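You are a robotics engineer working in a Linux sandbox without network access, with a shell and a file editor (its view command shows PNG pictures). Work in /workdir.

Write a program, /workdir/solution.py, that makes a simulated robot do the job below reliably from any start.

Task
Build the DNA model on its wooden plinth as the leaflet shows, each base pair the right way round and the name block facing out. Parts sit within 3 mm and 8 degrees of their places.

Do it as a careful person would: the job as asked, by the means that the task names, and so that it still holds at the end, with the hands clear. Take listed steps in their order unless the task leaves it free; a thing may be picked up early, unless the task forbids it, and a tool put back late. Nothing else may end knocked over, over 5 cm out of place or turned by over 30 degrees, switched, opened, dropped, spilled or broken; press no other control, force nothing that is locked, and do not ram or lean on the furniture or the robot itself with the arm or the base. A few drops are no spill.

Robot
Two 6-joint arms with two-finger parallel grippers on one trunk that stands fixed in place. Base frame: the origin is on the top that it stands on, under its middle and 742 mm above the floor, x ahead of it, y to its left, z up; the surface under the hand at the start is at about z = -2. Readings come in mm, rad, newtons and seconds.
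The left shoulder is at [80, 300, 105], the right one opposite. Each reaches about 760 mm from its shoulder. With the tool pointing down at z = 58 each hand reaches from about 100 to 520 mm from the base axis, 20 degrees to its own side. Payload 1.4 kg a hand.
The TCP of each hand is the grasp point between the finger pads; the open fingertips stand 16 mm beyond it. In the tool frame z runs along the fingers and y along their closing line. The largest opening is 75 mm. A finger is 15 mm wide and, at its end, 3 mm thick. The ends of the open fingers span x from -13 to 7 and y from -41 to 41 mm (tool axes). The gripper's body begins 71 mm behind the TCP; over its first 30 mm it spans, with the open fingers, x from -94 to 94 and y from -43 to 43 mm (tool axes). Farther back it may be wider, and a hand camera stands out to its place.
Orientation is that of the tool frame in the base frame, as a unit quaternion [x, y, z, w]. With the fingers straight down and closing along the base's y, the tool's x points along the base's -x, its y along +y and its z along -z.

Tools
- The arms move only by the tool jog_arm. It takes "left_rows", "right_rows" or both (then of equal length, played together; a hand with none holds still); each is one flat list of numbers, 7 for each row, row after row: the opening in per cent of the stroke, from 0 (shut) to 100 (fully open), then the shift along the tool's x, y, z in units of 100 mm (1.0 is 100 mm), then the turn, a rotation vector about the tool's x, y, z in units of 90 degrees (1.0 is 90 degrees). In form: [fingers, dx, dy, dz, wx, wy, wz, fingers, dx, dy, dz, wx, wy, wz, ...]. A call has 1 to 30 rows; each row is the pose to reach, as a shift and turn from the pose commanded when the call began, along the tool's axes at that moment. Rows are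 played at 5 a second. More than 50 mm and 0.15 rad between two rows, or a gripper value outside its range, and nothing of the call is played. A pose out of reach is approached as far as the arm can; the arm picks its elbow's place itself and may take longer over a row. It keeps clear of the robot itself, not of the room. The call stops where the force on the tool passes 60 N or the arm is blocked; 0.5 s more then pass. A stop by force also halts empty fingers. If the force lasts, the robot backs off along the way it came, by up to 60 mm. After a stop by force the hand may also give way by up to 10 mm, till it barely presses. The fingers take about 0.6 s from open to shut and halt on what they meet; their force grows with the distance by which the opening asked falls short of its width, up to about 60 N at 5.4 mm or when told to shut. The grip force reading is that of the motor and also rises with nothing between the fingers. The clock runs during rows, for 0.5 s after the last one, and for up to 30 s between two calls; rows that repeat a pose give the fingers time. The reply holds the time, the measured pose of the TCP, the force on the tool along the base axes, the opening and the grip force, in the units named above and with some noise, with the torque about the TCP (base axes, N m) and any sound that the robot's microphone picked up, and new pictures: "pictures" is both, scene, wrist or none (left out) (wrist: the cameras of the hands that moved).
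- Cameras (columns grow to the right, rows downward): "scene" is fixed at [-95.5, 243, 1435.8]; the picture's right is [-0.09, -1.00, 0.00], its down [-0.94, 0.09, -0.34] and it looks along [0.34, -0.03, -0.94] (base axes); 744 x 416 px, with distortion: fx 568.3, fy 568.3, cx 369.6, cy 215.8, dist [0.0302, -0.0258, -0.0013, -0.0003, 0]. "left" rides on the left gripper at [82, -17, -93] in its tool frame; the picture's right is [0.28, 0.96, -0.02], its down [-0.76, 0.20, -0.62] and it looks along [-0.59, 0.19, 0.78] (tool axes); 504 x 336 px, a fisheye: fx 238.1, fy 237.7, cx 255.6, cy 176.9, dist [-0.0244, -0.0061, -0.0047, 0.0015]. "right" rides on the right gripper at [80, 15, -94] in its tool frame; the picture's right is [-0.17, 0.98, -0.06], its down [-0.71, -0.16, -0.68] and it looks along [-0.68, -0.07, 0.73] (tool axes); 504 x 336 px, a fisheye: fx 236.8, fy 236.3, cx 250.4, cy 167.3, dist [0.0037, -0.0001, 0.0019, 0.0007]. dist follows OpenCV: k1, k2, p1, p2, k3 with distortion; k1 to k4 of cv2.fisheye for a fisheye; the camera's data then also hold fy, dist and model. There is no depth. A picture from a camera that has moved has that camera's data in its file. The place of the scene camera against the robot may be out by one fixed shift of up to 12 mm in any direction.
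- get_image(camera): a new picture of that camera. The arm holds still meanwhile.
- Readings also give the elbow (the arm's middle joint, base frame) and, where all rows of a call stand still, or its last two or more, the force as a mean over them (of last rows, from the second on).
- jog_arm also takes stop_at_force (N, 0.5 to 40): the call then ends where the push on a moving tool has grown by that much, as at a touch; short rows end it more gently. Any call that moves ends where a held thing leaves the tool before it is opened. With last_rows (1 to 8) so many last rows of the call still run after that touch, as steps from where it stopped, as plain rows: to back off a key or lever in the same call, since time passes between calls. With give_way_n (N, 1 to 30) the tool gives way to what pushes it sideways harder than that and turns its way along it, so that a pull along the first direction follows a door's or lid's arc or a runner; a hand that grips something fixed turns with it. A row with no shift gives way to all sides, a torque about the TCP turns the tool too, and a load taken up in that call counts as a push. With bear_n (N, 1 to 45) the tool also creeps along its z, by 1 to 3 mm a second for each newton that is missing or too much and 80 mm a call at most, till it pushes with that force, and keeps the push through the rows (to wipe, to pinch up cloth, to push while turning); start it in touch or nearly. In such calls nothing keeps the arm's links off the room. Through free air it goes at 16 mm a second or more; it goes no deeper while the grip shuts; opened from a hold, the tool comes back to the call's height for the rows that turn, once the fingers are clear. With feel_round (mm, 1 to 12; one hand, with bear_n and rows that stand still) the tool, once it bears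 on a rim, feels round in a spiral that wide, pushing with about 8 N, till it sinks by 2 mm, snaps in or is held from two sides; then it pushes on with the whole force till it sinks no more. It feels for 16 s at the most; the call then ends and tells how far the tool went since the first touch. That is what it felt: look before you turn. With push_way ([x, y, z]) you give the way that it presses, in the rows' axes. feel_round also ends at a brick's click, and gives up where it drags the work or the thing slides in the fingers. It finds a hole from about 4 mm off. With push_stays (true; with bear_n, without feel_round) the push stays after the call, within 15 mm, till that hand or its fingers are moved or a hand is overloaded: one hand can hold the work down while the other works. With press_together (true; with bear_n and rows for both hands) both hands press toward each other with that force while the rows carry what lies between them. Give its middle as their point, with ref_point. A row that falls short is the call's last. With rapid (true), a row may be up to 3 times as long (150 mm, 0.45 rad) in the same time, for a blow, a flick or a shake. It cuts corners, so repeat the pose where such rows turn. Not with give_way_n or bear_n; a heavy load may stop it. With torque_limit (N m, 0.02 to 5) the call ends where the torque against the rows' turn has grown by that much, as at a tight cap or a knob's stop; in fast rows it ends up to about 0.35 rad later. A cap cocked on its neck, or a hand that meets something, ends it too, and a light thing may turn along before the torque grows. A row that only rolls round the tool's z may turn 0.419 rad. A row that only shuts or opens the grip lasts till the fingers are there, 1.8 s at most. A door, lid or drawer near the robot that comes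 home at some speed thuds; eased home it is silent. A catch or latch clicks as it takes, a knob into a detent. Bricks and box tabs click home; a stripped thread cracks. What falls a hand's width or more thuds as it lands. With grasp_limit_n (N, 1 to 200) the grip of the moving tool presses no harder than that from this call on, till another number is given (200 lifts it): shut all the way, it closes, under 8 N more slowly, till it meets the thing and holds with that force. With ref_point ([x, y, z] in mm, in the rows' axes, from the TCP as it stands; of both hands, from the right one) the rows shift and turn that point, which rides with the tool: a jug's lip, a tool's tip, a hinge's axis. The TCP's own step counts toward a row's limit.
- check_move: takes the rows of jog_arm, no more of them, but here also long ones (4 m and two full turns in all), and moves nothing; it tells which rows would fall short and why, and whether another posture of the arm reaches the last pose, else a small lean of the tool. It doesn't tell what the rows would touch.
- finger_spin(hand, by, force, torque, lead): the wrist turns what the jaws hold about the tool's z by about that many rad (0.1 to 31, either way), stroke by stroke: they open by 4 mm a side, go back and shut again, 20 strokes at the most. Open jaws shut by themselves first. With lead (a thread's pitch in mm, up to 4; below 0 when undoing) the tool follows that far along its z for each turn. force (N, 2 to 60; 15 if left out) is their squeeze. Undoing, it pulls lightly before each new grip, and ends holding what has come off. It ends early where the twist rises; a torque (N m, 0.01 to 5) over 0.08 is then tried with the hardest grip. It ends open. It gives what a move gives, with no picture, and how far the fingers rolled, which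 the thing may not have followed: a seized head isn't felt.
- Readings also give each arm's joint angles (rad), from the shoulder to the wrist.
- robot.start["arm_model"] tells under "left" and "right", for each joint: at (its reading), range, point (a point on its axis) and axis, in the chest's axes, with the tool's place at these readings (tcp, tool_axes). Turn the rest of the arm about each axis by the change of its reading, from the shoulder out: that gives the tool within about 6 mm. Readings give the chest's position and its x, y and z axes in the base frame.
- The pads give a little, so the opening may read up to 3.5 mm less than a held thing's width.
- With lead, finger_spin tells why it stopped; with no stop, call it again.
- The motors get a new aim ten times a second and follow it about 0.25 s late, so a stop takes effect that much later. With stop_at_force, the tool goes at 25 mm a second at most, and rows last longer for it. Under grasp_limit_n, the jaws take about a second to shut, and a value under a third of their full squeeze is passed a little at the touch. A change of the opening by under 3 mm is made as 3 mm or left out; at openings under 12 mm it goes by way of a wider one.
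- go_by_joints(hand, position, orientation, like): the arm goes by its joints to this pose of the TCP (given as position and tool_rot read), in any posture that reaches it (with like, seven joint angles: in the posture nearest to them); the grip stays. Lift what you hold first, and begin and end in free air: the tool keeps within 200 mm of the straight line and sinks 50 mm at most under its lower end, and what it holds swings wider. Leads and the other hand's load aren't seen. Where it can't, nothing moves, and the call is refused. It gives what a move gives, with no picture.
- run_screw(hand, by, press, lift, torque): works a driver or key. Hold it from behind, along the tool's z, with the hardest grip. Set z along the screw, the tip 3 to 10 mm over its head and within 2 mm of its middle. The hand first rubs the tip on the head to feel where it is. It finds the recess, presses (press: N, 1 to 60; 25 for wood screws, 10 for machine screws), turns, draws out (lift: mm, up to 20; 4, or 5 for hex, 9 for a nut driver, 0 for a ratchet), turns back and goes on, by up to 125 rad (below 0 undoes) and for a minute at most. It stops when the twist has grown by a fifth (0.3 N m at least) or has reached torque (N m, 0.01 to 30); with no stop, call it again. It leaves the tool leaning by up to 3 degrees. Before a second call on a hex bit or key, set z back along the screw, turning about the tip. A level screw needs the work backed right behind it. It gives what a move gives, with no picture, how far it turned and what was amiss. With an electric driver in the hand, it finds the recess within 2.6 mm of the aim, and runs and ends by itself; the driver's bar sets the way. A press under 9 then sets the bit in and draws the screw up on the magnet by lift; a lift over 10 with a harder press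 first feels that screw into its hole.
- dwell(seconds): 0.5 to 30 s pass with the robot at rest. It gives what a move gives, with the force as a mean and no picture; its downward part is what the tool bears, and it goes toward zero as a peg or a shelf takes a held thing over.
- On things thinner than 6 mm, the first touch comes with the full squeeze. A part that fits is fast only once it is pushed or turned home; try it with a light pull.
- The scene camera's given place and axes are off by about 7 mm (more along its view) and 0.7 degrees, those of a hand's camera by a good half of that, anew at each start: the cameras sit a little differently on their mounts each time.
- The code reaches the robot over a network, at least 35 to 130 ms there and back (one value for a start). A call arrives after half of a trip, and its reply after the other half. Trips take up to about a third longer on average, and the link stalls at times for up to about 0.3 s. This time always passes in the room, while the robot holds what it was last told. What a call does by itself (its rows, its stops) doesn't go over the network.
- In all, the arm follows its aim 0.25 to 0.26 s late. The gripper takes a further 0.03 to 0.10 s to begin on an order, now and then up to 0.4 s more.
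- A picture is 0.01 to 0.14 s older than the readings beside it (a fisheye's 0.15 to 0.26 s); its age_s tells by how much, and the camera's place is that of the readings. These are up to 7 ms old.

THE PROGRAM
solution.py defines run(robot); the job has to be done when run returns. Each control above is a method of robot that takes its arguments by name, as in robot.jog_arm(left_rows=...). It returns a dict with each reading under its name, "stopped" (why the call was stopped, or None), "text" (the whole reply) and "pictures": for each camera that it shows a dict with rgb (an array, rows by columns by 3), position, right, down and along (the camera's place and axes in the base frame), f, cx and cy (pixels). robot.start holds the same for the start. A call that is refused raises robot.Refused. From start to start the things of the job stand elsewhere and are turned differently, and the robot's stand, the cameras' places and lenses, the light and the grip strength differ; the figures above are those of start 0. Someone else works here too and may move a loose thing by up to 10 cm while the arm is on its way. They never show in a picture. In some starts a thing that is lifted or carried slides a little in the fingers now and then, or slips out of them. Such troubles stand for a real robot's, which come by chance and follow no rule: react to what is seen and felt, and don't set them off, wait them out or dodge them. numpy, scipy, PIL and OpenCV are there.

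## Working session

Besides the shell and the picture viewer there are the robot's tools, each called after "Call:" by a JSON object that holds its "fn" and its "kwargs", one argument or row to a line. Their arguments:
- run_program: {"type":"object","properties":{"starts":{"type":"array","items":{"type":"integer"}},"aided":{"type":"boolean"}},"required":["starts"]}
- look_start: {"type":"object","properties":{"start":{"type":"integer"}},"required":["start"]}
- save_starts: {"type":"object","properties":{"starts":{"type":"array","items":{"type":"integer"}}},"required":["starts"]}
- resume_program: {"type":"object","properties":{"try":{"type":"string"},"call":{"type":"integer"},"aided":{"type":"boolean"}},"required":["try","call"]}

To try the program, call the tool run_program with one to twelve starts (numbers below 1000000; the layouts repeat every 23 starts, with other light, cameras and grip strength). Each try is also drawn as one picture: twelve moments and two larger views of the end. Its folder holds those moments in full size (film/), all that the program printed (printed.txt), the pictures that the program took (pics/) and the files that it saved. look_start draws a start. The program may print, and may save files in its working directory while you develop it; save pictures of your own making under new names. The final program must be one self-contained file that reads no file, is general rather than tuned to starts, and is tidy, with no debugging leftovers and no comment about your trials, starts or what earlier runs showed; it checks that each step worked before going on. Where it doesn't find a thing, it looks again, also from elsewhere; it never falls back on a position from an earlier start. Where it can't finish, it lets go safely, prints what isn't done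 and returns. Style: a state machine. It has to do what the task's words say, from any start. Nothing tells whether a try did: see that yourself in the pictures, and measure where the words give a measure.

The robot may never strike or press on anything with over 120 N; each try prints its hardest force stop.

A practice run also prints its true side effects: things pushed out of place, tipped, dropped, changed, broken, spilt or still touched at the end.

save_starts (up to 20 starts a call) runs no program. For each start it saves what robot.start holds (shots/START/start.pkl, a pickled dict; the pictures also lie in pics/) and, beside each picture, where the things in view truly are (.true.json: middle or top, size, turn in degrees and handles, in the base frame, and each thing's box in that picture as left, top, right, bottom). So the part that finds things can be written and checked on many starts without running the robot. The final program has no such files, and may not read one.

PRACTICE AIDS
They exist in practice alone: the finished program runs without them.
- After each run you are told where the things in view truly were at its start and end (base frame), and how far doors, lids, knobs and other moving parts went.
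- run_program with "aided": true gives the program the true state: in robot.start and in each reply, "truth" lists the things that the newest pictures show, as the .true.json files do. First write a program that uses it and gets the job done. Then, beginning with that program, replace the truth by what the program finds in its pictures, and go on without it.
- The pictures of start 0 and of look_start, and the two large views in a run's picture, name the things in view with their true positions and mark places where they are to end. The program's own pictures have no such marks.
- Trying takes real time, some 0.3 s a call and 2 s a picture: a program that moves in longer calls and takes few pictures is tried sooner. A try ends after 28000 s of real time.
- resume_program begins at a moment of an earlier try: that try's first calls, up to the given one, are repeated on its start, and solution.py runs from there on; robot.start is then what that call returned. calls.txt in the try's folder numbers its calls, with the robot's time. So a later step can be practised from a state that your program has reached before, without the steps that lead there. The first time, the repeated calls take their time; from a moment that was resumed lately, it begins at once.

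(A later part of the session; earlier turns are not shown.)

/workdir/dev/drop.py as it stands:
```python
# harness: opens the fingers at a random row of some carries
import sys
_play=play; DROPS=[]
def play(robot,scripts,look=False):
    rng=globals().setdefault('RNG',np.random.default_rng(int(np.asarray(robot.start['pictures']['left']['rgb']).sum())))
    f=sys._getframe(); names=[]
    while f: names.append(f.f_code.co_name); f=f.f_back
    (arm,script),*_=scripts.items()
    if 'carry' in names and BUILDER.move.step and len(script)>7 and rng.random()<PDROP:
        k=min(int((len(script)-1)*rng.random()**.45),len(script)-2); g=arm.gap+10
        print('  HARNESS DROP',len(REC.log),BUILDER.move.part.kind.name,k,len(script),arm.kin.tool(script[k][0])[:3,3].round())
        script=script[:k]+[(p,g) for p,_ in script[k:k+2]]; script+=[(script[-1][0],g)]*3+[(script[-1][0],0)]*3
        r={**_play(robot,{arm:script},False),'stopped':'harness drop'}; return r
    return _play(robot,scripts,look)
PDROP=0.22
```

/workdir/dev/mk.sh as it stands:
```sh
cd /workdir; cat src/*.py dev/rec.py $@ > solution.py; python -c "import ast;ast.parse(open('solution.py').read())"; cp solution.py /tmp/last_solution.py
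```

```bash
cd /workdir && sh dev/mk.sh dev/drop.py && cat src/m_skills.py src/l_plan.py
```

```text
# ---------------------------------------------------------------------------
# Moving and looking
# ---------------------------------------------------------------------------


class Setback(Exception):
    """A step did not work out; the state machine decides how to go on."""


def straight(A, B, step):
    """Poses from A to B, at most step mm or half as many degrees apart."""
    twist = to_twist(inverse(A) @ B)
    count = int(max(np.linalg.norm(twist[:3]), 2 * np.linalg.norm(twist[3:]) / DEG) / step) + 1
    return [A @ from_twist(twist * k / count) for k in range(1, count + 1)]


class Body:
    """The robot's two arms and eyes, working on the shared picture of the world."""

    def __init__(self, robot):
        self.world = World([Arm(robot, side) for side in ("left", "right")], robot.start)
        self.robot, self.hands, self.chance = robot, self.world.hands, np.random.default_rng(0)
        self.looks = [Look(self.world, hand, robot.start["pictures"][hand.arm.side]) for hand in self.hands]

    def sees(self, part):
        return part in self.looks[-1].fits

    def perform(self, scripts, look=False):
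        rest = 1 if look else 0
        reply = play(self.robot, {hand.arm: script + script[-1:] * rest for hand, script in scripts.items()}, look)
        for hand in scripts:
            hand.follow()
        if reply["stopped"]:
            raise Setback("the arm was stopped: " + reply["stopped"])
        for hand in scripts if look else ():
            if self.world.handled:
                self.world.belief.widen(self.world.handled, self.world.leeway(self.world.handled, 0.3, 0.3))
            self.looks = self.looks[-15:] + [Look(self.world, hand, reply["pictures"][hand.arm.side])]

    def riders(self, hand, gap):
        beads, load = hand_beads(hand, gap, 12), self.world.load_of(hand)
        if load:
            beads = np.vstack([beads, carried(load.local, load.shape.beads(12) * self.world.size)])
        return beads

    def set_out(self, hand, posture, opening=None, look=False, onward=()):
        """Goes to a posture if there is a clear way to it and on to further ones; tells whether it did."""
        arm = hand.arm
        if not arm.in_step:
            arm.get_in_step()
            hand.follow()
        opening = arm.opening if opening is None else opening
        goal = posture.clip(arm.kin.low + 0.03, arm.kin.high - 0.03)
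        room, riders = Room(self.world, hand), self.riders(hand, max(opening, arm.gap))
        hand.bound_for = hand.chain([goal, *onward][-1])[0]
        for margin in (18, 30, 45):
            way = Route(room, goal, riders, margin).find(self.chance)
            if way is None:
                break
            barred = arm.barred([*way, *onward], min(opening + 4, FULL_GAP))
            if not barred:
                stride = 28 if self.world.load_of(hand) else 38
                self.perform({hand: [(each, opening) for each in arm.paced(way, stride)]}, look)
                return True
            if barred == "goal":
                break
        return False

    def travel(self, hand, posture, opening=None, look=False):
        if not self.set_out(hand, posture, opening, look):
            raise Setback("there is no clear way for the %s arm" % hand.arm.side)

    def make_way_for(self, hand):
        """Sends every other hand to rest."""
        for other in self.hands:
            if other is not hand and np.abs(other.arm.aim - other.rest).max() > 0.05:
                self.travel(other, other.rest)

    def glide(self, hand, targets, grip, step, look=False, touching=False):
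        """Takes a gripped frame straight through poses, making up for each joint's dead travel.

        In free air the way starts where the hand is. In touch it starts where the hand was bound
        for, so that the push does not build up from call to call.
        """
        arm = hand.arm
        start = hand.bound_for if touching else hand.jaws.pose()
        way = [start @ inverse(grip)]
        for target in targets:
            way += straight(way[-1], target, step)
        dead = (arm.STICKING - hand.linkage.values[6:12]).clip(0)
        stray = (0.0 if touching else 0.5) * (arm.aim - arm.lag - arm.read)
        at, aim, heading, script = hand.posture_for(start)[0], arm.aim, arm.lag / arm.STICKING, []
        for posture in hand.reach(np.array(way[1:]), grip)[0]:
            change = posture - at
            moving = (np.abs(change) > 8e-4) | (change * heading > 0.6 * np.abs(change))
            aim = aim + moving * (change - stray + (np.sign(change) - heading) * dead)
            at, heading, stray = at + moving * change, np.where(moving, np.sign(change), heading), stray * ~moving
            script.append((aim.clip(arm.kin.low + 0.01, arm.kin.high - 0.01), arm.opening))
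        hand.bound_for = hand.chain(at)[0]
        self.perform({hand: script}, look)

    def rise(self, hand, height, way=UP, look=False):
        tips = shift(z=14)
        self.glide(hand, [shift(*height * way) @ hand.jaws.pose() @ tips], inverse(tips), 8, look)

    def push(self, hand, forces):
        """Adds these downward forces, one for each row, to the hand's push; the arm may ease off sooner."""
        arm = hand.arm
        play(self.robot, {arm: [(arm.aim + arm.bearing_down(arm.read, force), arm.opening) for force in forces]})
        hand.follow()

    def set_jaws(self, hand, opening, look=False):
        self.perform({hand: [(hand.arm.aim, opening)] * 3}, look)

    def put_down_here(self, hand):
        """Lowers the load until it rests on whatever is under it, and lets go."""
        load, before = self.world.load_of(hand), np.inf
        while self.world.floor + 1 < load.pose()[2, 3] < before - 2:
            before = load.pose()[2, 3]
            self.rise(hand, -7)
        self.set_jaws(hand, hand.arm.gap + JAW_PLAY)
        self.world.lose(load)
        self.rise(hand, PICK_HOVER)

    def view_merits(self, hand, cameras, points, normals, distance):
        """For each camera pose and point: how squarely and closely the point would show."""
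        picture = Picture(self.robot.start["pictures"][hand.arm.side])
        sight = points - cameras[:, None, :3, 3]
        seen, far = sight @ cameras[:, :3, :3], np.linalg.norm(sight, axis=2)
        back = inverse(hand.camera.local)
        fingers = [(FINGERS[side], back @ shift(y=side * FULL_GAP / 2), 1.0) for side in FINGERS]
        free = (picture.materials(fingers, 8) == TABLE).astype(np.float32)
        free = cv2.erode(free, np.ones((7, 7), np.uint8), borderValue=0)
        shown = cv2.remap(free, picture.pixels(seen).astype(np.float32) / 8 - 0.5, None, cv2.INTER_LINEAR)
        squareness = (-1.3 * (sight * normals).sum(2) / far).clip(0, 1)
        # The helix hides a point whose line of sight passes nearer to its axis than the point lies.
        to_peak = self.world.peak() - points
        share = (sight * to_peak)[..., :2].sum(2) / (sight[..., :2] ** 2).sum(2)
        passing = to_peak - share.clip(-1, 0)[..., None] * sight
        shown *= (passing[..., 2] < 0) | (np.linalg.norm(passing[..., :2], axis=2)
                                          > np.minimum(np.linalg.norm(to_peak[:, :2], axis=1) - 20, 75))
        return shown * squareness * np.minimum(1.0, distance / far) ** 3

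    def free_postures(self, hand, most_lean, most_sideways, count):
        """Postures, drawn at random, that hold the hand well clear of everything."""
        bearing, radius, z, lean, sideways, roll = self.chance.uniform(
            (-1.5, 130, 60, -0.2, -most_sideways, -1.6), (1.5, 540, 330, most_lean, most_sideways, 1.6),
            (count, 6)).T
        R = about(2, bearing) @ about(1, -lean) @ about(0, sideways) @ about(2, roll) @ DOWN[:3, :3]
        p = np.c_[hand.arm.kin.base[:2] + np.c_[radius * np.cos(bearing), radius * np.sin(bearing)], z]
        postures, slack = hand.posture_for(poses(R, p))
        postures = postures[slack > 0.1]
        room = Room(self.world, hand, other_at_rest=True)
        return postures[(room.gaps(postures, hand_beads(hand, FULL_GAP, 40), 36) > (35, 18, 35)).all(1)]

    def view(self, points, normals, weights, distance):
        """Looks at points from where most of their weight shows; returns how well each did."""
        options = []
        for hand in self.hands:
            postures = self.free_postures(hand, 1.2, 0.5, 1500)
            merits = self.view_merits(hand, hand.chain(postures)[0] @ hand.camera.local, points, normals, distance)
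            worth = merits @ weights / (20 + np.abs(postures - hand.arm.aim).sum(1))
            options += [(worth[k], hand, postures[k], merits[k]) for k in np.argsort(-worth)[:3]]
        for _, hand, posture, merits in sorted(options, key=lambda option: -option[0]):
            self.make_way_for(hand)
            if self.set_out(hand, posture, FULL_GAP, look=True):
                return merits
        raise Setback("there is no clear way to a place to look from")

    def view_anew(self, part):
        """Looks at a part from an open side other than the last."""
        middle = self.world.middle_of(part)
        normals = np.vstack([about(2, np.arange(0, 360, 30) * DEG) @ unit(np.array([1, 0, up])) for up in (0.5, 1.5)])
        others = [(each.shape, shift(*-middle) @ each.pose(), self.world.size)
                  for each in self.world.parts if each is not part]
        last = unit(self.looks[-1].camera()[:3, 3] - middle)
        weights = (trace(others, normals)[1] < 0) - 2 * (normals @ last).clip(0) ** 4
        self.view(np.tile(middle, (len(normals), 1)), normals, weights + 0.1, 200)

    def present(self, hand, part):
        """Turns the underside of a held part to the other hand's camera, low over the table."""
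        viewer = self.world.other(hand)
        holds, views = self.free_postures(hand, 2.0, 1.4, 5000), self.free_postures(viewer, 1.5, 1.0, 2500)
        places = hand.chain(holds)[0] @ part.local
        low = (places[:, 2, 3] < 180) & (np.abs(places[:, 1, 3]) < 300) & self.world.is_table(places[:, :2, 3])
        holds, places = holds[low], places[low]
        cameras = viewer.chain(views)[0] @ viewer.camera.local
        worth = self.view_merits(viewer, cameras, places[:, :3, 3], -0.7 * places[:, :3, 2], 150) ** 2
        worth /= 100 + places[:, 2, 3]
        for view, hold in zip(*np.unravel_index(np.argsort(-worth, axis=None)[:3000], worth.shape)):
            own = arm_beads(hand, holds[hold], self.riders(hand, hand.arm.gap))
            other = arm_beads(viewer, views[view], self.riders(viewer, FULL_GAP))
            if ((cdist(own[:, :3], other[:, :3]) - own[:, 3:] - other[:, 3]).min() > 45
                    and self.set_out(hand, holds[hold])):
                self.travel(viewer, views[view], FULL_GAP, look=True)
                return
        raise Setback("the hands cannot meet to look under the %s" % part.kind.name)


# ---------------------------------------------------------------------------
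# Choosing the part, the hand and the grip
# ---------------------------------------------------------------------------

LEANS = np.arange(-45, 46, 5) * DEG
JAW_PLAY, MOST_ROLL = 13.0, 1.93
PICK_HOVER, SEAT_HOVER = 34.0, 18.0
BLOCKED = 1000.0


def grips_of(kind, size):
    """The jaws' poses on a part, for each of its turns and each lean about the closing line."""
    turns = about(2, np.array(list(kind.grips))[:, None] * DEG)
    grips = poses(turns @ DOWN[:3, :3] @ about(1, LEANS), np.zeros(3)) @ shift(z=-12)
    lowest = apply(grips, FINGERS[1].corners[:8])[..., 2].min(-1)
    grips[..., 2, 3] += kind.tip_height * size - lowest
    return grips


def sized(T, size):
    return pose(T, T[:3, 3] * size)


def seat_of(world, step):
    """Where a step's part has to go on the model as it truly stands, eased toward its ideal place."""
    place = world.plinth.pose() @ sized(step.place, world.size)
    if step.under is None:
        return place
    seat = step.under.part.pose() @ sized(inverse(step.under.place) @ step.place, world.size)
    play = spread((0.6, 0.6, 0), (0, 0, 1))
    return seat @ from_twist((0.5 * to_twist(inverse(seat) @ place)).clip(-play, play))


class Move:
    """A hand takes a part with a grip, to a step's seat or else to a spot on the table.

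    twin_turn: the turn after which the part looks the same and is to be put down.
    squared: the grip once the pads have shut.
    way: the direction that the hand comes from and leaves in.
    """

    def __init__(self, hand, part, grip, width, twin_turn=0.0, step=None, spot=None):
        self.hand, self.part, self.grip, self.width = hand, part, grip, width
        self.twin_turn, self.step, self.spot = twin_turn, step, spot
        self.squared, self.way, self.attempts = grip, UP, 0


def penalty(*lacks):
    """Nothing where nothing is lacking; else BLOCKED, and more the more is lacking."""
    lack = sum(np.clip(each, 0, None) for each in lacks)
    return (lack > 0) * BLOCKED + 5 * lack


def crowding(room, postures, width):
    """What the lack of room costs for each column of postures, with the jaws open for that width."""
    def least(gaps):
        return gaps.reshape(postures.shape[:2]).min(0)

    beads = arm_beads(room.hand, postures.reshape(-1, 6), hand_beads(room.hand, width + JAW_PLAY, 7))
    # The robot guards its trunk by itself, so a grip close to it is worth asking for.
    to_trunk = least(room.clearance(beads, 18, room.trunk))
    beads[..., 3] += 5 * (beads[..., 3] > 0)
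    gap = least(room.clearance(beads, 7, room.things))
    return (7 - gap) / 3 + (18 - to_trunk) / 6 + penalty(1.5 - gap, -12 - to_trunk, 1 - least(room.headroom(beads)))


def least_tipped(hand, part, size, grips, width):
    """For each grip, the pose over the table in which the hand can let go of the part most nearly upright."""
    leans = np.mgrid[-1.4:1.41:0.08, -1.4:1.41:0.08, 0:1].reshape(3, -1).T
    # Ways that may point up, in the jaws' axes and then in the part's.
    ups = np.vstack([grips[:, 2, :3], Rotation.from_rotvec(leans[np.linalg.norm(leans, axis=1) < 1.4]).apply(-UP)])
    gripper, beads = hand_beads(hand, width + JAW_PLAY, 7), part.shape.beads(10) * size
    lowest = (ups @ gripper[:, :3].T - gripper[:, 3] - 6 * (gripper[:, 3] > 0)).min(1)
    ups = ups @ grips[:, :3, :3].transpose(0, 2, 1)
    foot = (ups @ beads[:, :3].T - beads[:, 3]).min(2)
    fall = (foot - lowest - (ups * grips[:, None, :3, 3]).sum(2)).clip(0)
    tilt = np.arccos(ups[..., 2].clip(-1, 1))
    best = np.arange(len(grips)), (tilt + (fall / 8) ** 2).argmin(1)
    turns = Rotation.from_rotvec(unit(np.cross(ups[best], UP)) * tilt[best][:, None])
    return poses(turns.as_matrix(), np.outer((fall - foot)[best], UP))


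class Pinch:
    """Seeks a grip across one axis of a part's handle: from any side and, if need be, askew.

    A trial is a row of numbers from -1 to 1: the place on the handle (3), the skew (3), the turn
    about the closing line, which way round the jaws are, and how steeply the hand comes.
    """

    PAD = np.mgrid[-5:6:2, 0:1, 1:16:2].reshape(3, -1).T

    def __init__(self, world, hand, part, handle, axis):
        self.hand, self.part, self.size, self.axis = hand, part, world.size, axis
        self.middle, self.half = handle.mean(0) * world.size, np.ptp(handle, axis=0) * world.size / 2
        self.width, self.across = 2 * self.half[axis], np.arange(3) != axis
        self.room, self.room_for_part = (Room(world, hand, ignore, other_at_rest=True) for ignore in (None, part))

    def unfold(self, trials):
        """The trials' grips, the same as the pads will square them, and the ways that the hand comes from."""
        points = self.middle + trials[:, :3] * (self.half + 2) * self.across
        skew = Rotation.from_rotvec(trials[:, 3:6] * np.abs(trials[:, 3:6]) * (0.45, 0, 0.3)).as_matrix()
        R = (np.roll(np.eye(3), self.axis - 1, axis=0) @ about(1, 3.5 * trials[:, 6])
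             @ about(2, np.pi * (trials[:, 7] > 0)))
        grips, squared = (poses(turns, points) @ shift(z=-14) for turns in (R @ skew, R))
        return grips, squared, unit(UP * (1 + trials[:, 8:]) - (self.part.pose() @ grips)[:, :3, 2])

    def weigh(self, trials):
        """Best is a firm, square grip near the part's middle, with which it can be stood upright."""
        hand, shape, T = self.hand, self.part.shape, self.part.pose()
        grips, squared, ways = self.unfold(trials)
        places = poses(T[:3, :3], T[:3, 3] + np.multiply.outer((0, 7, 16, PICK_HOVER), ways))
        postures, slack = hand.posture_for(places @ grips)
        pads = np.array([apply(grips, self.PAD + (0, side * self.width / 2, 0)) for side in FINGERS])
        met = (np.abs(pads - self.middle) < self.half)[..., self.across].all(3).mean(2).min(0)
        costs = penalty(100 * (0.06 - slack.min(0)), 100 * (np.abs(postures[..., 5]).max(0) - MOST_ROLL),
                        50 * (0.12 - met), 50 * ((T @ grips)[:, 2, 2] + 0.2))
        some = np.argsort(costs, kind="stable")[:100]
        costs += (0.8 / (met + 0.01) + 15 * ((grips - squared)[:, :3, :3] ** 2).sum((1, 2))
                  + np.abs(pads[..., 0].mean((0, 2))) / 25 + 2 * (1 + (T @ grips)[:, 2, 2])
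                  + 0.2 * postures[0, :, 5] ** 2 + 5 * hand.bad_luck(T @ grips))
        tilt = tilt_of(least_tipped(hand, self.part, self.size, squared[some], self.width))
        shut = apply(squared[some], hand_beads(hand, self.width + 2, 4)[:, :3]) / self.size
        fouling = 0.5 - shape.distance(shut.reshape(-1, 3)).reshape(len(some), -1).min(1)
        lying, *lifted = (self.room_for_part.clearance(carried(each, shape.beads(8) * self.size), 0)
                          for each in places[:, some])
        return trials[some], (costs[some] + 4 * tilt + 20 * (tilt - 1.2).clip(0, 0.5) + penalty(fouling, *lying - lifted)
                              + 2 * crowding(self.room, postures[:, some], self.width))

    def find(self, chance):
        """The cost and the move of the best grip found."""
        trials, costs = self.weigh(chance.uniform(-1, 1, (3000, 9)))
        for stir in (0.3, 0.3, 0.2, 0.1):
            best = trials[np.argsort(costs)[:8]]
            near = np.tile(best, (50, 1)) + chance.normal(0, stir, (400, 9)) * (1, 1, 1, 1, 1, 1, 0.2, 0, 1)
            trials, costs = self.weigh(np.vstack([best, near.clip(-1, 1)]))
        grip, squared, way = (each[costs.argmin()] for each in self.unfold(trials))
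        move = Move(self.hand, self.part, grip, self.width)
        move.squared, move.way = squared, way
        DEBUG("pinch", self.hand.arm.side, self.width, costs.min(), np.arccos(-np.r_[grip[2, 2], (self.part.pose() @ grip)[2, 2]]) / DEG, to_twist(inverse(squared) @ grip)[3:] / DEG) if VERBOSE else 0
        return costs.min(), move


class Planner:
    """Weighs the ways to get on with a step. Costs are arrays over a part's grips."""

    RELAY_COST = 5.0

    def __init__(self, world):
        self.world, self.chance = world, np.random.default_rng(0)

    def costs(self, hand, kind, place, rise, hover, **room):
        """What it costs to have the open jaws on a part at a place, from rise up to hover above it."""
        size, room = self.world.size, Room(self.world, hand, other_at_rest=True, **room)
        places = np.array([shift(z=z) @ place for z in (2.0, rise, hover)])[:, None, None]
        postures, leans = hand.reach(places, grips_of(kind, size))
        costs = (leans[1] / (2 * DEG)) ** 2 + (leans[2] / (15 * DEG)) ** 2
        costs += (LEANS / DEG / (20 if kind is BLOCK else 35)) ** 2
        costs += 0.2 * postures[1, ..., 5] ** 2 + 2 * (1.1 - postures[1, ..., 2]).clip(0)
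        costs += 5 * hand.bad_luck(places[1] @ grips_of(kind, size))
        costs[(leans[:2].max(0) > 14.5 * DEG) | (np.abs(postures[..., 5]).max(0) > MOST_ROLL)] = np.inf
        for row, width in enumerate(kind.grips.values()):
            able = np.flatnonzero(costs[row] < np.inf)
            if len(able):
                costs[row, able] += crowding(room, postures[::2, row, able], width * size)
        return np.where(costs < BLOCKED, costs, np.inf)

    def pick_costs(self, hand, part, place=None, **room):
        place = part.pose() if place is None else place
        return self.costs(hand, part.kind, place, 0.0, PICK_HOVER, ignore=part, **room)

    @staticmethod
    def twins(kind):
        """By how many of its grips' turns a part may be turned without it mattering."""
        turns = np.array(list(kind.grips)) * DEG
        return np.flatnonzero(np.abs(wrap(turns, kind.fit_symmetry)) < 0.01)

    def join(self, hand, part, pick, put, **goal):
        """The cost and the move for the best grip, given the costs at its two ends."""
        kind, twins = part.kind, self.twins(part.kind)
        costs = np.array([pick + np.roll(put, twin, axis=0) for twin in twins])
        twin, row, lean = np.unravel_index(costs.argmin(), costs.shape)
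        width = list(kind.grips.values())[row] * self.world.size
        return costs.min(), Move(hand, part, grips_of(kind, self.world.size)[row, lean], width,
                                 list(kind.grips)[twins[twin]] * DEG, **goal)

    def hemmed_in(self):
        """The loose parts that no hand could take once the helix stands."""
        world = self.world
        return [part for part in world.parts if part.parent is world.table and part.kind.grips and not world.is_astray(part)
                and not any(self.pick_costs(hand, part, model_built=True).min() < 6 for hand in world.hands)]

    def spots(self, part, hands):
        """Free poses for a part on the table, the best for these hands first."""
        world = self.world
        places = np.mgrid[120:560:20, -700:701:20].reshape(2, -1).T
        reach = cdist(places, [hand.arm.kin.base[:2] for hand in hands])
        fit = (world.is_table(places) & (np.abs(reach - 350) < 190).all(1)
               & (np.linalg.norm(places - world.plinth.pose()[:2, 3], axis=1) > 140))
        places, yaws = np.c_[places[fit], np.full(fit.sum(), world.floor)], np.arange(0, 360, 30) * DEG
        spots = poses(about(2, yaws), places[:, None]).reshape(-1, 4, 4)
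        beads = np.vstack([part.shape.beads(14) * world.size, (0, 0, 8, 22)])
        room = Room(world, hands[0], part, other_at_rest=True)
        gap, space = room.clearance(carried(spots, beads), 25), room.clearance(string(places, places, 0, 1), 120)
        costs = np.repeat((((reach[fit] - 350) / 100) ** 2).sum(1) - space / 15, len(yaws)) - gap / 5
        costs += np.linalg.norm(spots[:, :3, 3] - part.pose()[:3, 3], axis=1) / 300
        costs += np.random.default_rng(part.relays).exponential(1.5, len(costs))
        return [spots[k] for k in np.argsort(costs) if gap[k] > 8]

    def relay(self, part, picks, seats):
        """The best move to a spot from which the part can be taken on; picks and seats are by hand."""
        options = [(np.inf, None)]
        routes = sorted(((picks[a].min() + seats[b].min(), a, b) for a in picks for b in seats),
                        key=lambda route: route[0])
        for least, first, second in routes:
            if least + 1 >= min(option[0] for option in options):
                break
            for count, spot in enumerate(self.spots(part, (first, second))[:120]):
                onward = self.pick_costs(second, part, spot, model_built=True)
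                cost, move = self.join(first, part, picks[first], self.pick_costs(first, part, spot), spot=spot)
                options.append((cost + self.join(second, part, onward, seats[second])[0], move))
                if min(option[0] for option in options) < least + 0.5 + count / 6:
                    break
        return min(options, key=lambda option: option[0])

    def rescue(self, part):
        """The best move that gets a part out of any plight, to put it down in the open; or None."""
        pinches = [Pinch(self.world, hand, part, handle, axis) for hand in self.world.hands
                   for handle in part.kind.handles for axis in range(3) if np.ptp(handle[:, axis]) < 40]
        cost, move = min((pinch.find(self.chance) for pinch in pinches), key=lambda option: option[0])
        DEBUG("rescue cost", cost)
        return move if cost < BLOCKED else None

    def refuge(self, hand, part):
        """A pose in the open where a hand can put down the part that it holds."""
        room, fingers = Room(self.world, hand), hand_beads(hand, hand.arm.gap + JAW_PLAY, 7)
        attitude = least_tipped(hand, part, self.world.size, inverse(part.local)[None], hand.arm.gap)[0]
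        for spot in self.spots(part, [hand])[:600]:
            postures, leans = hand.reach(np.array([spot, shift(z=PICK_HOVER) @ spot]) @ attitude, inverse(part.local))
            if (leans.max() < 3 * DEG and np.abs(postures[:, 5]).max() < MOST_ROLL
                    and room.clearance(arm_beads(hand, postures, fingers), 16).min() > 15):
                DEBUG("refuge", spot[:2, 3], tilt_of(attitude) / DEG, attitude[2, 3])
                return spot @ attitude
        raise Setback("there is no free spot for the %s" % part.kind.name)

    def thumb(self, step, part, force):
        """The move that presses the top of a part with a finger's outer face."""
        options = []
        ends = np.array([self.world.top_of(part, above) for above in (-6, PICK_HOVER)])
        for hand in self.world.hands:
            arm, room = hand.arm, Room(self.world, hand, part, other_at_rest=True)
            for side, yaw in itertools.product(FINGERS, np.arange(0, 360, 10) * DEG):
                grip = turn(z=yaw) @ DOWN @ turn(x=side * 80 * DEG) @ shift(3, -5 * side, -3)
                postures, leans = hand.reach(ends, grip)
                strain = arm.bearing_down(postures[0], force)
                if leans.max() > DEG or arm.kin.slack(postures[0] + strain) < 0.05:
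                    continue
                beads = arm_beads(hand, postures, hand_beads(hand, 0.0, 7))
                gap = min(room.clearance(beads[:, beads[0, :, 3] > 0], 25).min(), room.headroom(beads).min(),
                          4 * room.clearance(beads, 8).min())
                if gap > 5:
                    reach = np.linalg.norm(ends[0, :2, 3] - arm.kin.base[:2])
                    cost = reach / 30 + 3 * postures[0, 5] ** 2 + 15 * np.linalg.norm(strain) - gap
                    cost += 20 * max(-0.5 - postures[0, 1], 0)
                    options.append((cost + 10 * hand.bad_luck(ends[0] @ grip), Move(hand, part, grip, 0.0, 0.0, step)))
        if not options:
            raise Setback("no hand can press the %s" % part.kind.name)
        DEBUG("thumb", len(options), min(option[0] for option in options))
        return min(options, key=lambda option: option[0])[1]

    def clear_away(self, part):
        picks = {hand: self.pick_costs(hand, part) for hand in self.world.hands}
        return self.relay(part, picks, {hand: np.zeros_like(picks[hand]) for hand in picks})[1]

    def supply(self, step, parts):
        """The best move of one of the parts to the step's seat, or toward it; or None."""
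        world, seat = self.world, seat_of(self.world, step)
        entry = step.entry * world.size
        seats = {hand: self.costs(hand, step.kind, seat, entry - 2, entry + SEAT_HOVER) for hand in world.hands}
        picks = {part: {hand: self.pick_costs(hand, part) for hand in world.hands} for part in parts}
        for part, hand in itertools.product(parts, world.hands):
            picks[part][hand] += np.linalg.norm((part.pose() - seat)[:2, 3]) / 300 + 2 / (1 + part.sightings)
        best = min((self.join(hand, part, picks[part][hand], seats[hand], step=step)
                    for part in parts for hand in world.hands if part.turn_known),
                   key=lambda option: option[0], default=(np.inf, None))
        ideal = min(costs.min() for costs in seats.values())
        for part in sorted(parts, key=lambda part: min(costs.min() for costs in picks[part].values())):
            surcharge = self.RELAY_COST * (1 + 3 * part.relays)
            if ideal + min(costs.min() for costs in picks[part].values()) + surcharge + 2 < best[0]:
                cost, move = self.relay(part, picks[part], seats)
                if cost + surcharge < best[0]:
                    DEBUG("relay cost", cost, "direct", best[0], "ideal", ideal)
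                    return move
        DEBUG("direct cost", best[0], "ideal", ideal)
        return best[1] if best[0] < np.inf else None
```

Call:
{"fn": "run_program", "kwargs": {
  "starts": [70,71,72,73,74,75],
  "aided": true
}}

```text
start 70: the program ran to its end; ended at 253 s after 111 calls; force stops 0; side effects: none; picture: runs/024_start70/film.png
truly, at the start (base frame, mm): model plinth middle [246.0, 223.0, 28.0], turned -95.0 degrees; name block middle [363.0, -167.0, 10.0], turned 28.0 degrees; backbone rung middle [268.0, 335.0, 14.0], turned -18.0 degrees; green and red base pair middle [202.0, -33.0, 4.0], turned -11.0 degrees; backbone rung middle [226.0, 469.0, 14.0], turned 20.0 degrees; green and red base pair middle [239.0, -118.0, 4.0], turned -8.0 degrees; backbone rung middle [284.0, 550.0, 14.0], turned -17.0 degrees; yellow and blue base pair middle [194.0, 13.0, 4.0], turned -5.0 degrees; backbone rung middle [296.0, 704.0, 14.0], turned 178.0 degrees; yellow and blue base pair middle [359.0, 44.0, 4.0], turned 3.0 degrees; backbone rung middle [419.0, 191.0, 14.0], turned -100.0 degrees; backbone rung middle [532.0, 606.0, 14.0], turned -155.0 degrees; green and red base pair middle [396.0, -82.0, 4.0], turned -4.0 degrees; backbone rung middle [467.0, 504.0, 14.0], turned 160.0 degrees; green and red base pair middle [406.0, 85.0, 4.0], turned -29.0 degrees; backbone rung middle [530.0, 410.0, 14.0], turned -160.0 degrees
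truly, at the end (base frame, mm): model plinth middle [283.0, 182.0, 28.0], turned -97.0 degrees; backbone rung middle [268.0, 335.0, 14.0], turned -18.0 degrees; green and red base pair middle [202.0, -33.0, 4.0], turned -11.0 degrees; backbone rung middle [226.0, 469.0, 14.0], turned 20.0 degrees; green and red base pair middle [239.0, -118.0, 4.0], turned -8.0 degrees; backbone rung middle [284.0, 550.0, 14.0], turned -17.0 degrees; yellow and blue base pair middle [194.0, 13.0, 4.0], turned -5.0 degrees; backbone rung middle [296.0, 704.0, 14.0], turned 178.0 degrees; yellow and blue base pair middle [359.0, 44.0, 4.0], turned 3.0 degrees; backbone rung middle [419.0, 191.0, 14.0], turned -100.0 degrees; yellow and blue base pair middle [181.0, 74.0, 4.0], turned 167.0 degrees; backbone rung middle [532.0, 606.0, 14.0], turned -155.0 degrees; backbone rung middle [467.0, 504.0, 14.0], turned 160.0 degrees; green and red base pair middle [406.0, 85.0, 4.0], turned -29.0 degrees; backbone rung middle [530.0, 410.0, 14.0], turned -160.0 degrees; backbone rung middle [251.0, -229.0, 14.0], turned -123.0 degrees
3 moves 3 setbacks; Not done: name block is not in; rung 1 is not in; base pair 1 is not i

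start 71: the program ran to its end; ended at 976 s after 437 calls; force stops 0; side effects: none; picture: runs/024_start71/film.png
truly, at the start (base frame, mm): model plinth middle [298.0, -190.0, 19.0], turned -49.0 degrees; name block middle [578.0, -510.0, 3.0], turned 12.0 degrees; backbone rung middle [345.0, -34.0, 6.0], turned 23.0 degrees; green and red base pair middle [186.0, -452.0, -3.0], turned -25.0 degrees; backbone rung middle [329.0, 70.0, 6.0], turned -6.0 degrees; green and red base pair middle [331.0, -444.0, -3.0], turned 177.0 degrees; backbone rung middle [253.0, 162.0, 6.0], turned -1.0 degrees; yellow and blue base pair middle [451.0, -491.0, -3.0], turned 0.0 degrees; backbone rung middle [263.0, 328.0, 6.0], turned -67.0 degrees; yellow and blue base pair middle [487.0, -289.0, -3.0], turned -15.0 degrees; backbone rung middle [534.0, -210.0, 6.0], turned -94.0 degrees; yellow and blue base pair middle [331.0, -378.0, -3.0], turned -173.0 degrees; backbone rung middle [455.0, -46.0, 6.0], turned -92.0 degrees; green and red base pair middle [439.0, -413.0, -3.0], turned 10.0 degrees; backbone rung middle [587.0, 99.0, 6.0], turned -30.0 degrees; green and red base pair middle [483.0, -363.0, -3.0], turned -12.0 degrees
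truly, at the end (base frame, mm): model plinth middle [298.0, -190.0, 19.0], turned -49.0 degrees; name block middle [259.0, -224.0, 23.0], turned -49.0 degrees; backbone rung middle [298.0, -190.0, 50.0], turned -69.0 degrees; green and red base pair middle [298.0, -189.0, 70.0], turned 147.0 degrees; backbone rung middle [298.0, -190.0, 68.0], turned -33.0 degrees; green and red base pair middle [298.0, -189.0, 160.0], turned 147.0 degrees; backbone rung middle [298.0, -190.0, 140.0], turned 111.0 degrees; yellow and blue base pair middle [298.0, -189.0, 124.0], turned -105.0 degrees; backbone rung middle [298.0, -190.0, 194.0], turned 39.0 degrees; yellow and blue base pair middle [298.0, -190.0, 88.0], turned 4.0 degrees; backbone rung middle [298.0, -190.0, 104.0], turned -141.0 degrees; yellow and blue base pair middle [298.0, -189.0, 196.0], turned 39.0 degrees; backbone rung middle [298.0, -190.0, 86.0], turned 3.0 degrees; green and red base pair middle [298.0, -190.0, 178.0], turned -177.0 degrees; backbone rung middle [298.0, -190.0, 158.0], turned -33.0 degrees; green and red base pair middle [298.0, -190.0, 142.0], turned -69.0 degrees
30 moves 5 setbacks; The model is built.

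start 72: the program ran to its end; ended at 1103 s after 495 calls; force stops 0; side effects: none; picture: runs/024_start72/film.png
truly, at the start (base frame, mm): model plinth middle [358.0, -193.0, 17.0], turned -90.0 degrees; name block middle [619.0, -547.0, 1.0], turned 108.0 degrees; backbone rung middle [156.0, -76.0, 4.0], turned 74.0 degrees; green and red base pair middle [238.0, -350.0, -4.0], turned -165.0 degrees; backbone rung middle [424.0, 299.0, 4.0], turned -150.0 degrees; green and red base pair middle [449.0, -500.0, -4.0], turned -166.0 degrees; backbone rung middle [217.0, 68.0, 4.0], turned 180.0 degrees; yellow and blue base pair middle [295.0, -580.0, -4.0], turned -153.0 degrees; backbone rung middle [158.0, 192.0, 4.0], turned 62.0 degrees; yellow and blue base pair middle [460.0, -342.0, -4.0], turned 34.0 degrees; backbone rung middle [485.0, -216.0, 4.0], turned -70.0 degrees; yellow and blue base pair middle [472.0, -427.0, -4.0], turned -159.0 degrees; backbone rung middle [435.0, -44.0, 4.0], turned 67.0 degrees; green and red base pair middle [253.0, -401.0, -4.0], turned -3.0 degrees; backbone rung middle [563.0, 111.0, 4.0], turned 7.0 degrees; green and red base pair middle [373.0, -381.0, -4.0], turned -7.0 degrees
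truly, at the end (base frame, mm): model plinth middle [358.0, -193.0, 17.0], turned -90.0 degrees; name block middle [307.0, -193.0, 21.0], turned -90.0 degrees; backbone rung middle [359.0, -192.0, 84.0], turned -37.0 degrees; green and red base pair middle [359.0, -192.0, 49.0], turned -110.0 degrees; backbone rung middle [359.0, -193.0, 192.0], turned 179.0 degrees; green and red base pair middle [359.0, -193.0, 175.0], turned 143.0 degrees; backbone rung middle [359.0, -192.0, 102.0], turned 179.0 degrees; yellow and blue base pair middle [359.0, -192.0, 121.0], turned -146.0 degrees; backbone rung middle [359.0, -192.0, 138.0], turned 70.0 degrees; yellow and blue base pair middle [359.0, -192.0, 85.0], turned -37.0 degrees; backbone rung middle [358.0, -192.0, 48.0], turned -110.0 degrees; yellow and blue base pair middle [358.0, -193.0, 193.0], turned -1.0 degrees; backbone rung middle [358.0, -192.0, 66.0], turned 107.0 degrees; green and red base pair middle [359.0, -193.0, 157.0], turned 107.0 degrees; backbone rung middle [359.0, -193.0, 156.0], turned 107.0 degrees; green and red base pair middle [359.0, -192.0, 67.0], turned 107.0 degrees
36 moves 10 setbacks; The model is built.

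start 73: the program ran to its end; ended at 1598 s after 652 calls; force stops 0; side effects: none; picture: runs/024_start73/film.png
truly, at the start (base frame, mm): model plinth middle [335.0, -136.0, 17.0], turned 91.0 degrees; name block middle [468.0, -459.0, 1.0], turned 0.0 degrees; backbone rung middle [247.0, 38.0, 4.0], turned 24.0 degrees; green and red base pair middle [459.0, -209.0, -4.0], turned -23.0 degrees; backbone rung middle [486.0, -117.0, 4.0], turned 101.0 degrees; green and red base pair middle [434.0, -333.0, -4.0], turned -160.0 degrees; backbone rung middle [325.0, 207.0, 4.0], turned 19.0 degrees; yellow and blue base pair middle [318.0, -460.0, -4.0], turned -180.0 degrees; backbone rung middle [258.0, 312.0, 4.0], turned -100.0 degrees; yellow and blue base pair middle [272.0, -294.0, -4.0], turned 5.0 degrees; backbone rung middle [139.0, 90.0, 4.0], turned 175.0 degrees; yellow and blue base pair middle [394.0, -293.0, -4.0], turned 12.0 degrees; backbone rung middle [551.0, 102.0, 4.0], turned -175.0 degrees; green and red base pair middle [226.0, -251.0, -4.0], turned -180.0 degrees; backbone rung middle [520.0, 191.0, 4.0], turned -177.0 degrees; green and red base pair middle [320.0, -400.0, -4.0], turned 173.0 degrees
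truly, at the end (base frame, mm): model plinth middle [335.0, -136.0, 17.0], turned 91.0 degrees; name block middle [386.0, -136.0, 21.0], turned 91.0 degrees; backbone rung middle [276.0, -144.0, 24.0], turned -111.0 degrees; green and red base pair middle [335.0, -136.0, 67.0], turned -71.0 degrees; backbone rung middle [335.0, -136.0, 118.0], turned 35.0 degrees; yellow and blue base pair middle [335.0, -136.0, 120.0], turned 35.0 degrees; backbone rung middle [335.0, -136.0, 154.0], turned -73.0 degrees; yellow and blue base pair middle [336.0, -136.0, 84.0], turned 144.0 degrees; yellow and blue base pair middle [335.0, -136.0, 102.0], turned 179.0 degrees; backbone rung middle [336.0, -136.0, 101.0], turned 179.0 degrees; green and red base pair middle [276.0, -145.0, 25.0], turned -111.0 degrees; backbone rung middle [335.0, -136.0, 136.0], turned 71.0 degrees; green and red base pair middle [335.0, -137.0, 155.0], turned -73.0 degrees; backbone rung middle [335.0, -137.0, 172.0], turned 143.0 degrees; green and red base pair middle [335.0, -136.0, 137.0], turned 72.0 degrees; backbone rung middle [336.0, -136.0, 83.0], turned 144.0 degrees
31 moves 22 setbacks; Not done: base pair 8 is not in; rung 9 is not in; base pair 9 is not

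start 74: the program ran to its end; ended at 1212 s after 555 calls; force stops 0; side effects: none; picture: runs/024_start74/film.png
truly, at the start (base frame, mm): model plinth middle [222.0, -231.0, 19.0], turned -94.0 degrees; name block middle [320.0, -634.0, 3.0], turned -146.0 degrees; backbone rung middle [333.0, -90.0, 6.0], turned 179.0 degrees; green and red base pair middle [218.0, -478.0, -2.0], turned 4.0 degrees; backbone rung middle [133.0, 183.0, 6.0], turned 61.0 degrees; green and red base pair middle [399.0, -439.0, -2.0], turned 175.0 degrees; backbone rung middle [224.0, 80.0, 6.0], turned 0.0 degrees; yellow and blue base pair middle [204.0, -339.0, -2.0], turned -21.0 degrees; backbone rung middle [54.0, -166.0, 6.0], turned -5.0 degrees; yellow and blue base pair middle [374.0, -494.0, -2.0], turned -45.0 degrees; backbone rung middle [424.0, -230.0, 6.0], turned 154.0 degrees; yellow and blue base pair middle [325.0, -344.0, -2.0], turned 159.0 degrees; backbone rung middle [507.0, -46.0, 6.0], turned -24.0 degrees; green and red base pair middle [433.0, -326.0, -2.0], turned 4.0 degrees; backbone rung middle [497.0, 115.0, 6.0], turned -23.0 degrees; green and red base pair middle [342.0, -396.0, -2.0], turned -7.0 degrees
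truly, at the end (base frame, mm): model plinth middle [222.0, -231.0, 19.0], turned -94.0 degrees; name block middle [172.0, -228.0, 23.0], turned -94.0 degrees; backbone rung middle [222.0, -231.0, 67.0], turned 103.0 degrees; green and red base pair middle [222.0, -232.0, 139.0], turned -115.0 degrees; backbone rung middle [222.0, -232.0, 155.0], turned -79.0 degrees; green and red base pair middle [222.0, -232.0, 157.0], turned 101.0 degrees; backbone rung middle [222.0, -231.0, 85.0], turned 139.0 degrees; yellow and blue base pair middle [223.0, -232.0, 104.0], turned -6.0 degrees; backbone rung middle [222.0, -232.0, 120.0], turned 29.0 degrees; yellow and blue base pair middle [222.0, -231.0, 86.0], turned -41.0 degrees; backbone rung middle [222.0, -231.0, 50.0], turned 67.0 degrees; yellow and blue base pair middle [222.0, -232.0, 121.0], turned -151.0 degrees; backbone rung middle [222.0, -232.0, 138.0], turned 65.0 degrees; green and red base pair middle [222.0, -231.0, 69.0], turned 103.0 degrees; backbone rung middle [223.0, -232.0, 173.0], turned -43.0 degrees; green and red base pair middle [222.0, -231.0, 51.0], turned -113.0 degrees
39 moves 10 setbacks; The model is built.

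start 75: the program ran to its end; ended at 1192 s after 535 calls; force stops 0; side effects: none; picture: runs/024_start75/film.png
truly, at the start (base frame, mm): model plinth middle [294.0, 204.0, 24.0], turned -96.0 degrees; name block middle [433.0, -141.0, 7.0], turned -2.0 degrees; backbone rung middle [260.0, 353.0, 10.0], turned -4.0 degrees; green and red base pair middle [383.0, -96.0, 1.0], turned 175.0 degrees; backbone rung middle [410.0, 398.0, 10.0], turned -74.0 degrees; green and red base pair middle [479.0, 79.0, 1.0], turned 5.0 degrees; backbone rung middle [217.0, 424.0, 10.0], turned -1.0 degrees; yellow and blue base pair middle [422.0, -38.0, 1.0], turned 1.0 degrees; backbone rung middle [357.0, 521.0, 10.0], turned -160.0 degrees; yellow and blue base pair middle [214.0, -97.0, 1.0], turned -2.0 degrees; backbone rung middle [424.0, 206.0, 10.0], turned -72.0 degrees; yellow and blue base pair middle [199.0, -45.0, 1.0], turned -2.0 degrees; backbone rung middle [532.0, 369.0, 10.0], turned 176.0 degrees; green and red base pair middle [281.0, 73.0, 1.0], turned -4.0 degrees; backbone rung middle [249.0, 668.0, 10.0], turned -48.0 degrees; green and red base pair middle [408.0, 29.0, 1.0], turned 9.0 degrees
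truly, at the end (base frame, mm): model plinth middle [294.0, 204.0, 24.0], turned -96.0 degrees; name block middle [240.0, 210.0, 28.0], turned -95.0 degrees; backbone rung middle [294.0, 205.0, 76.0], turned -78.0 degrees; green and red base pair middle [294.0, 205.0, 172.0], turned 101.0 degrees; backbone rung middle [294.0, 205.0, 132.0], turned -152.0 degrees; green and red base pair middle [294.0, 205.0, 191.0], turned 137.0 degrees; backbone rung middle [294.0, 205.0, 94.0], turned -43.0 degrees; yellow and blue base pair middle [294.0, 205.0, 134.0], turned -152.0 degrees; backbone rung middle [294.0, 205.0, 113.0], turned 172.0 degrees; yellow and blue base pair middle [294.0, 205.0, 115.0], turned -7.0 degrees; backbone rung middle [294.0, 205.0, 57.0], turned -115.0 degrees; yellow and blue base pair middle [294.0, 205.0, 96.0], turned -43.0 degrees; backbone rung middle [294.0, 205.0, 151.0], turned -116.0 degrees; green and red base pair middle [294.0, 205.0, 58.0], turned -113.0 degrees; backbone rung middle [293.0, 205.0, 170.0], turned 101.0 degrees; green and red base pair middle [293.0, 205.0, 153.0], turned -116.0 degrees
36 moves 13 setbacks; The model is built.
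```

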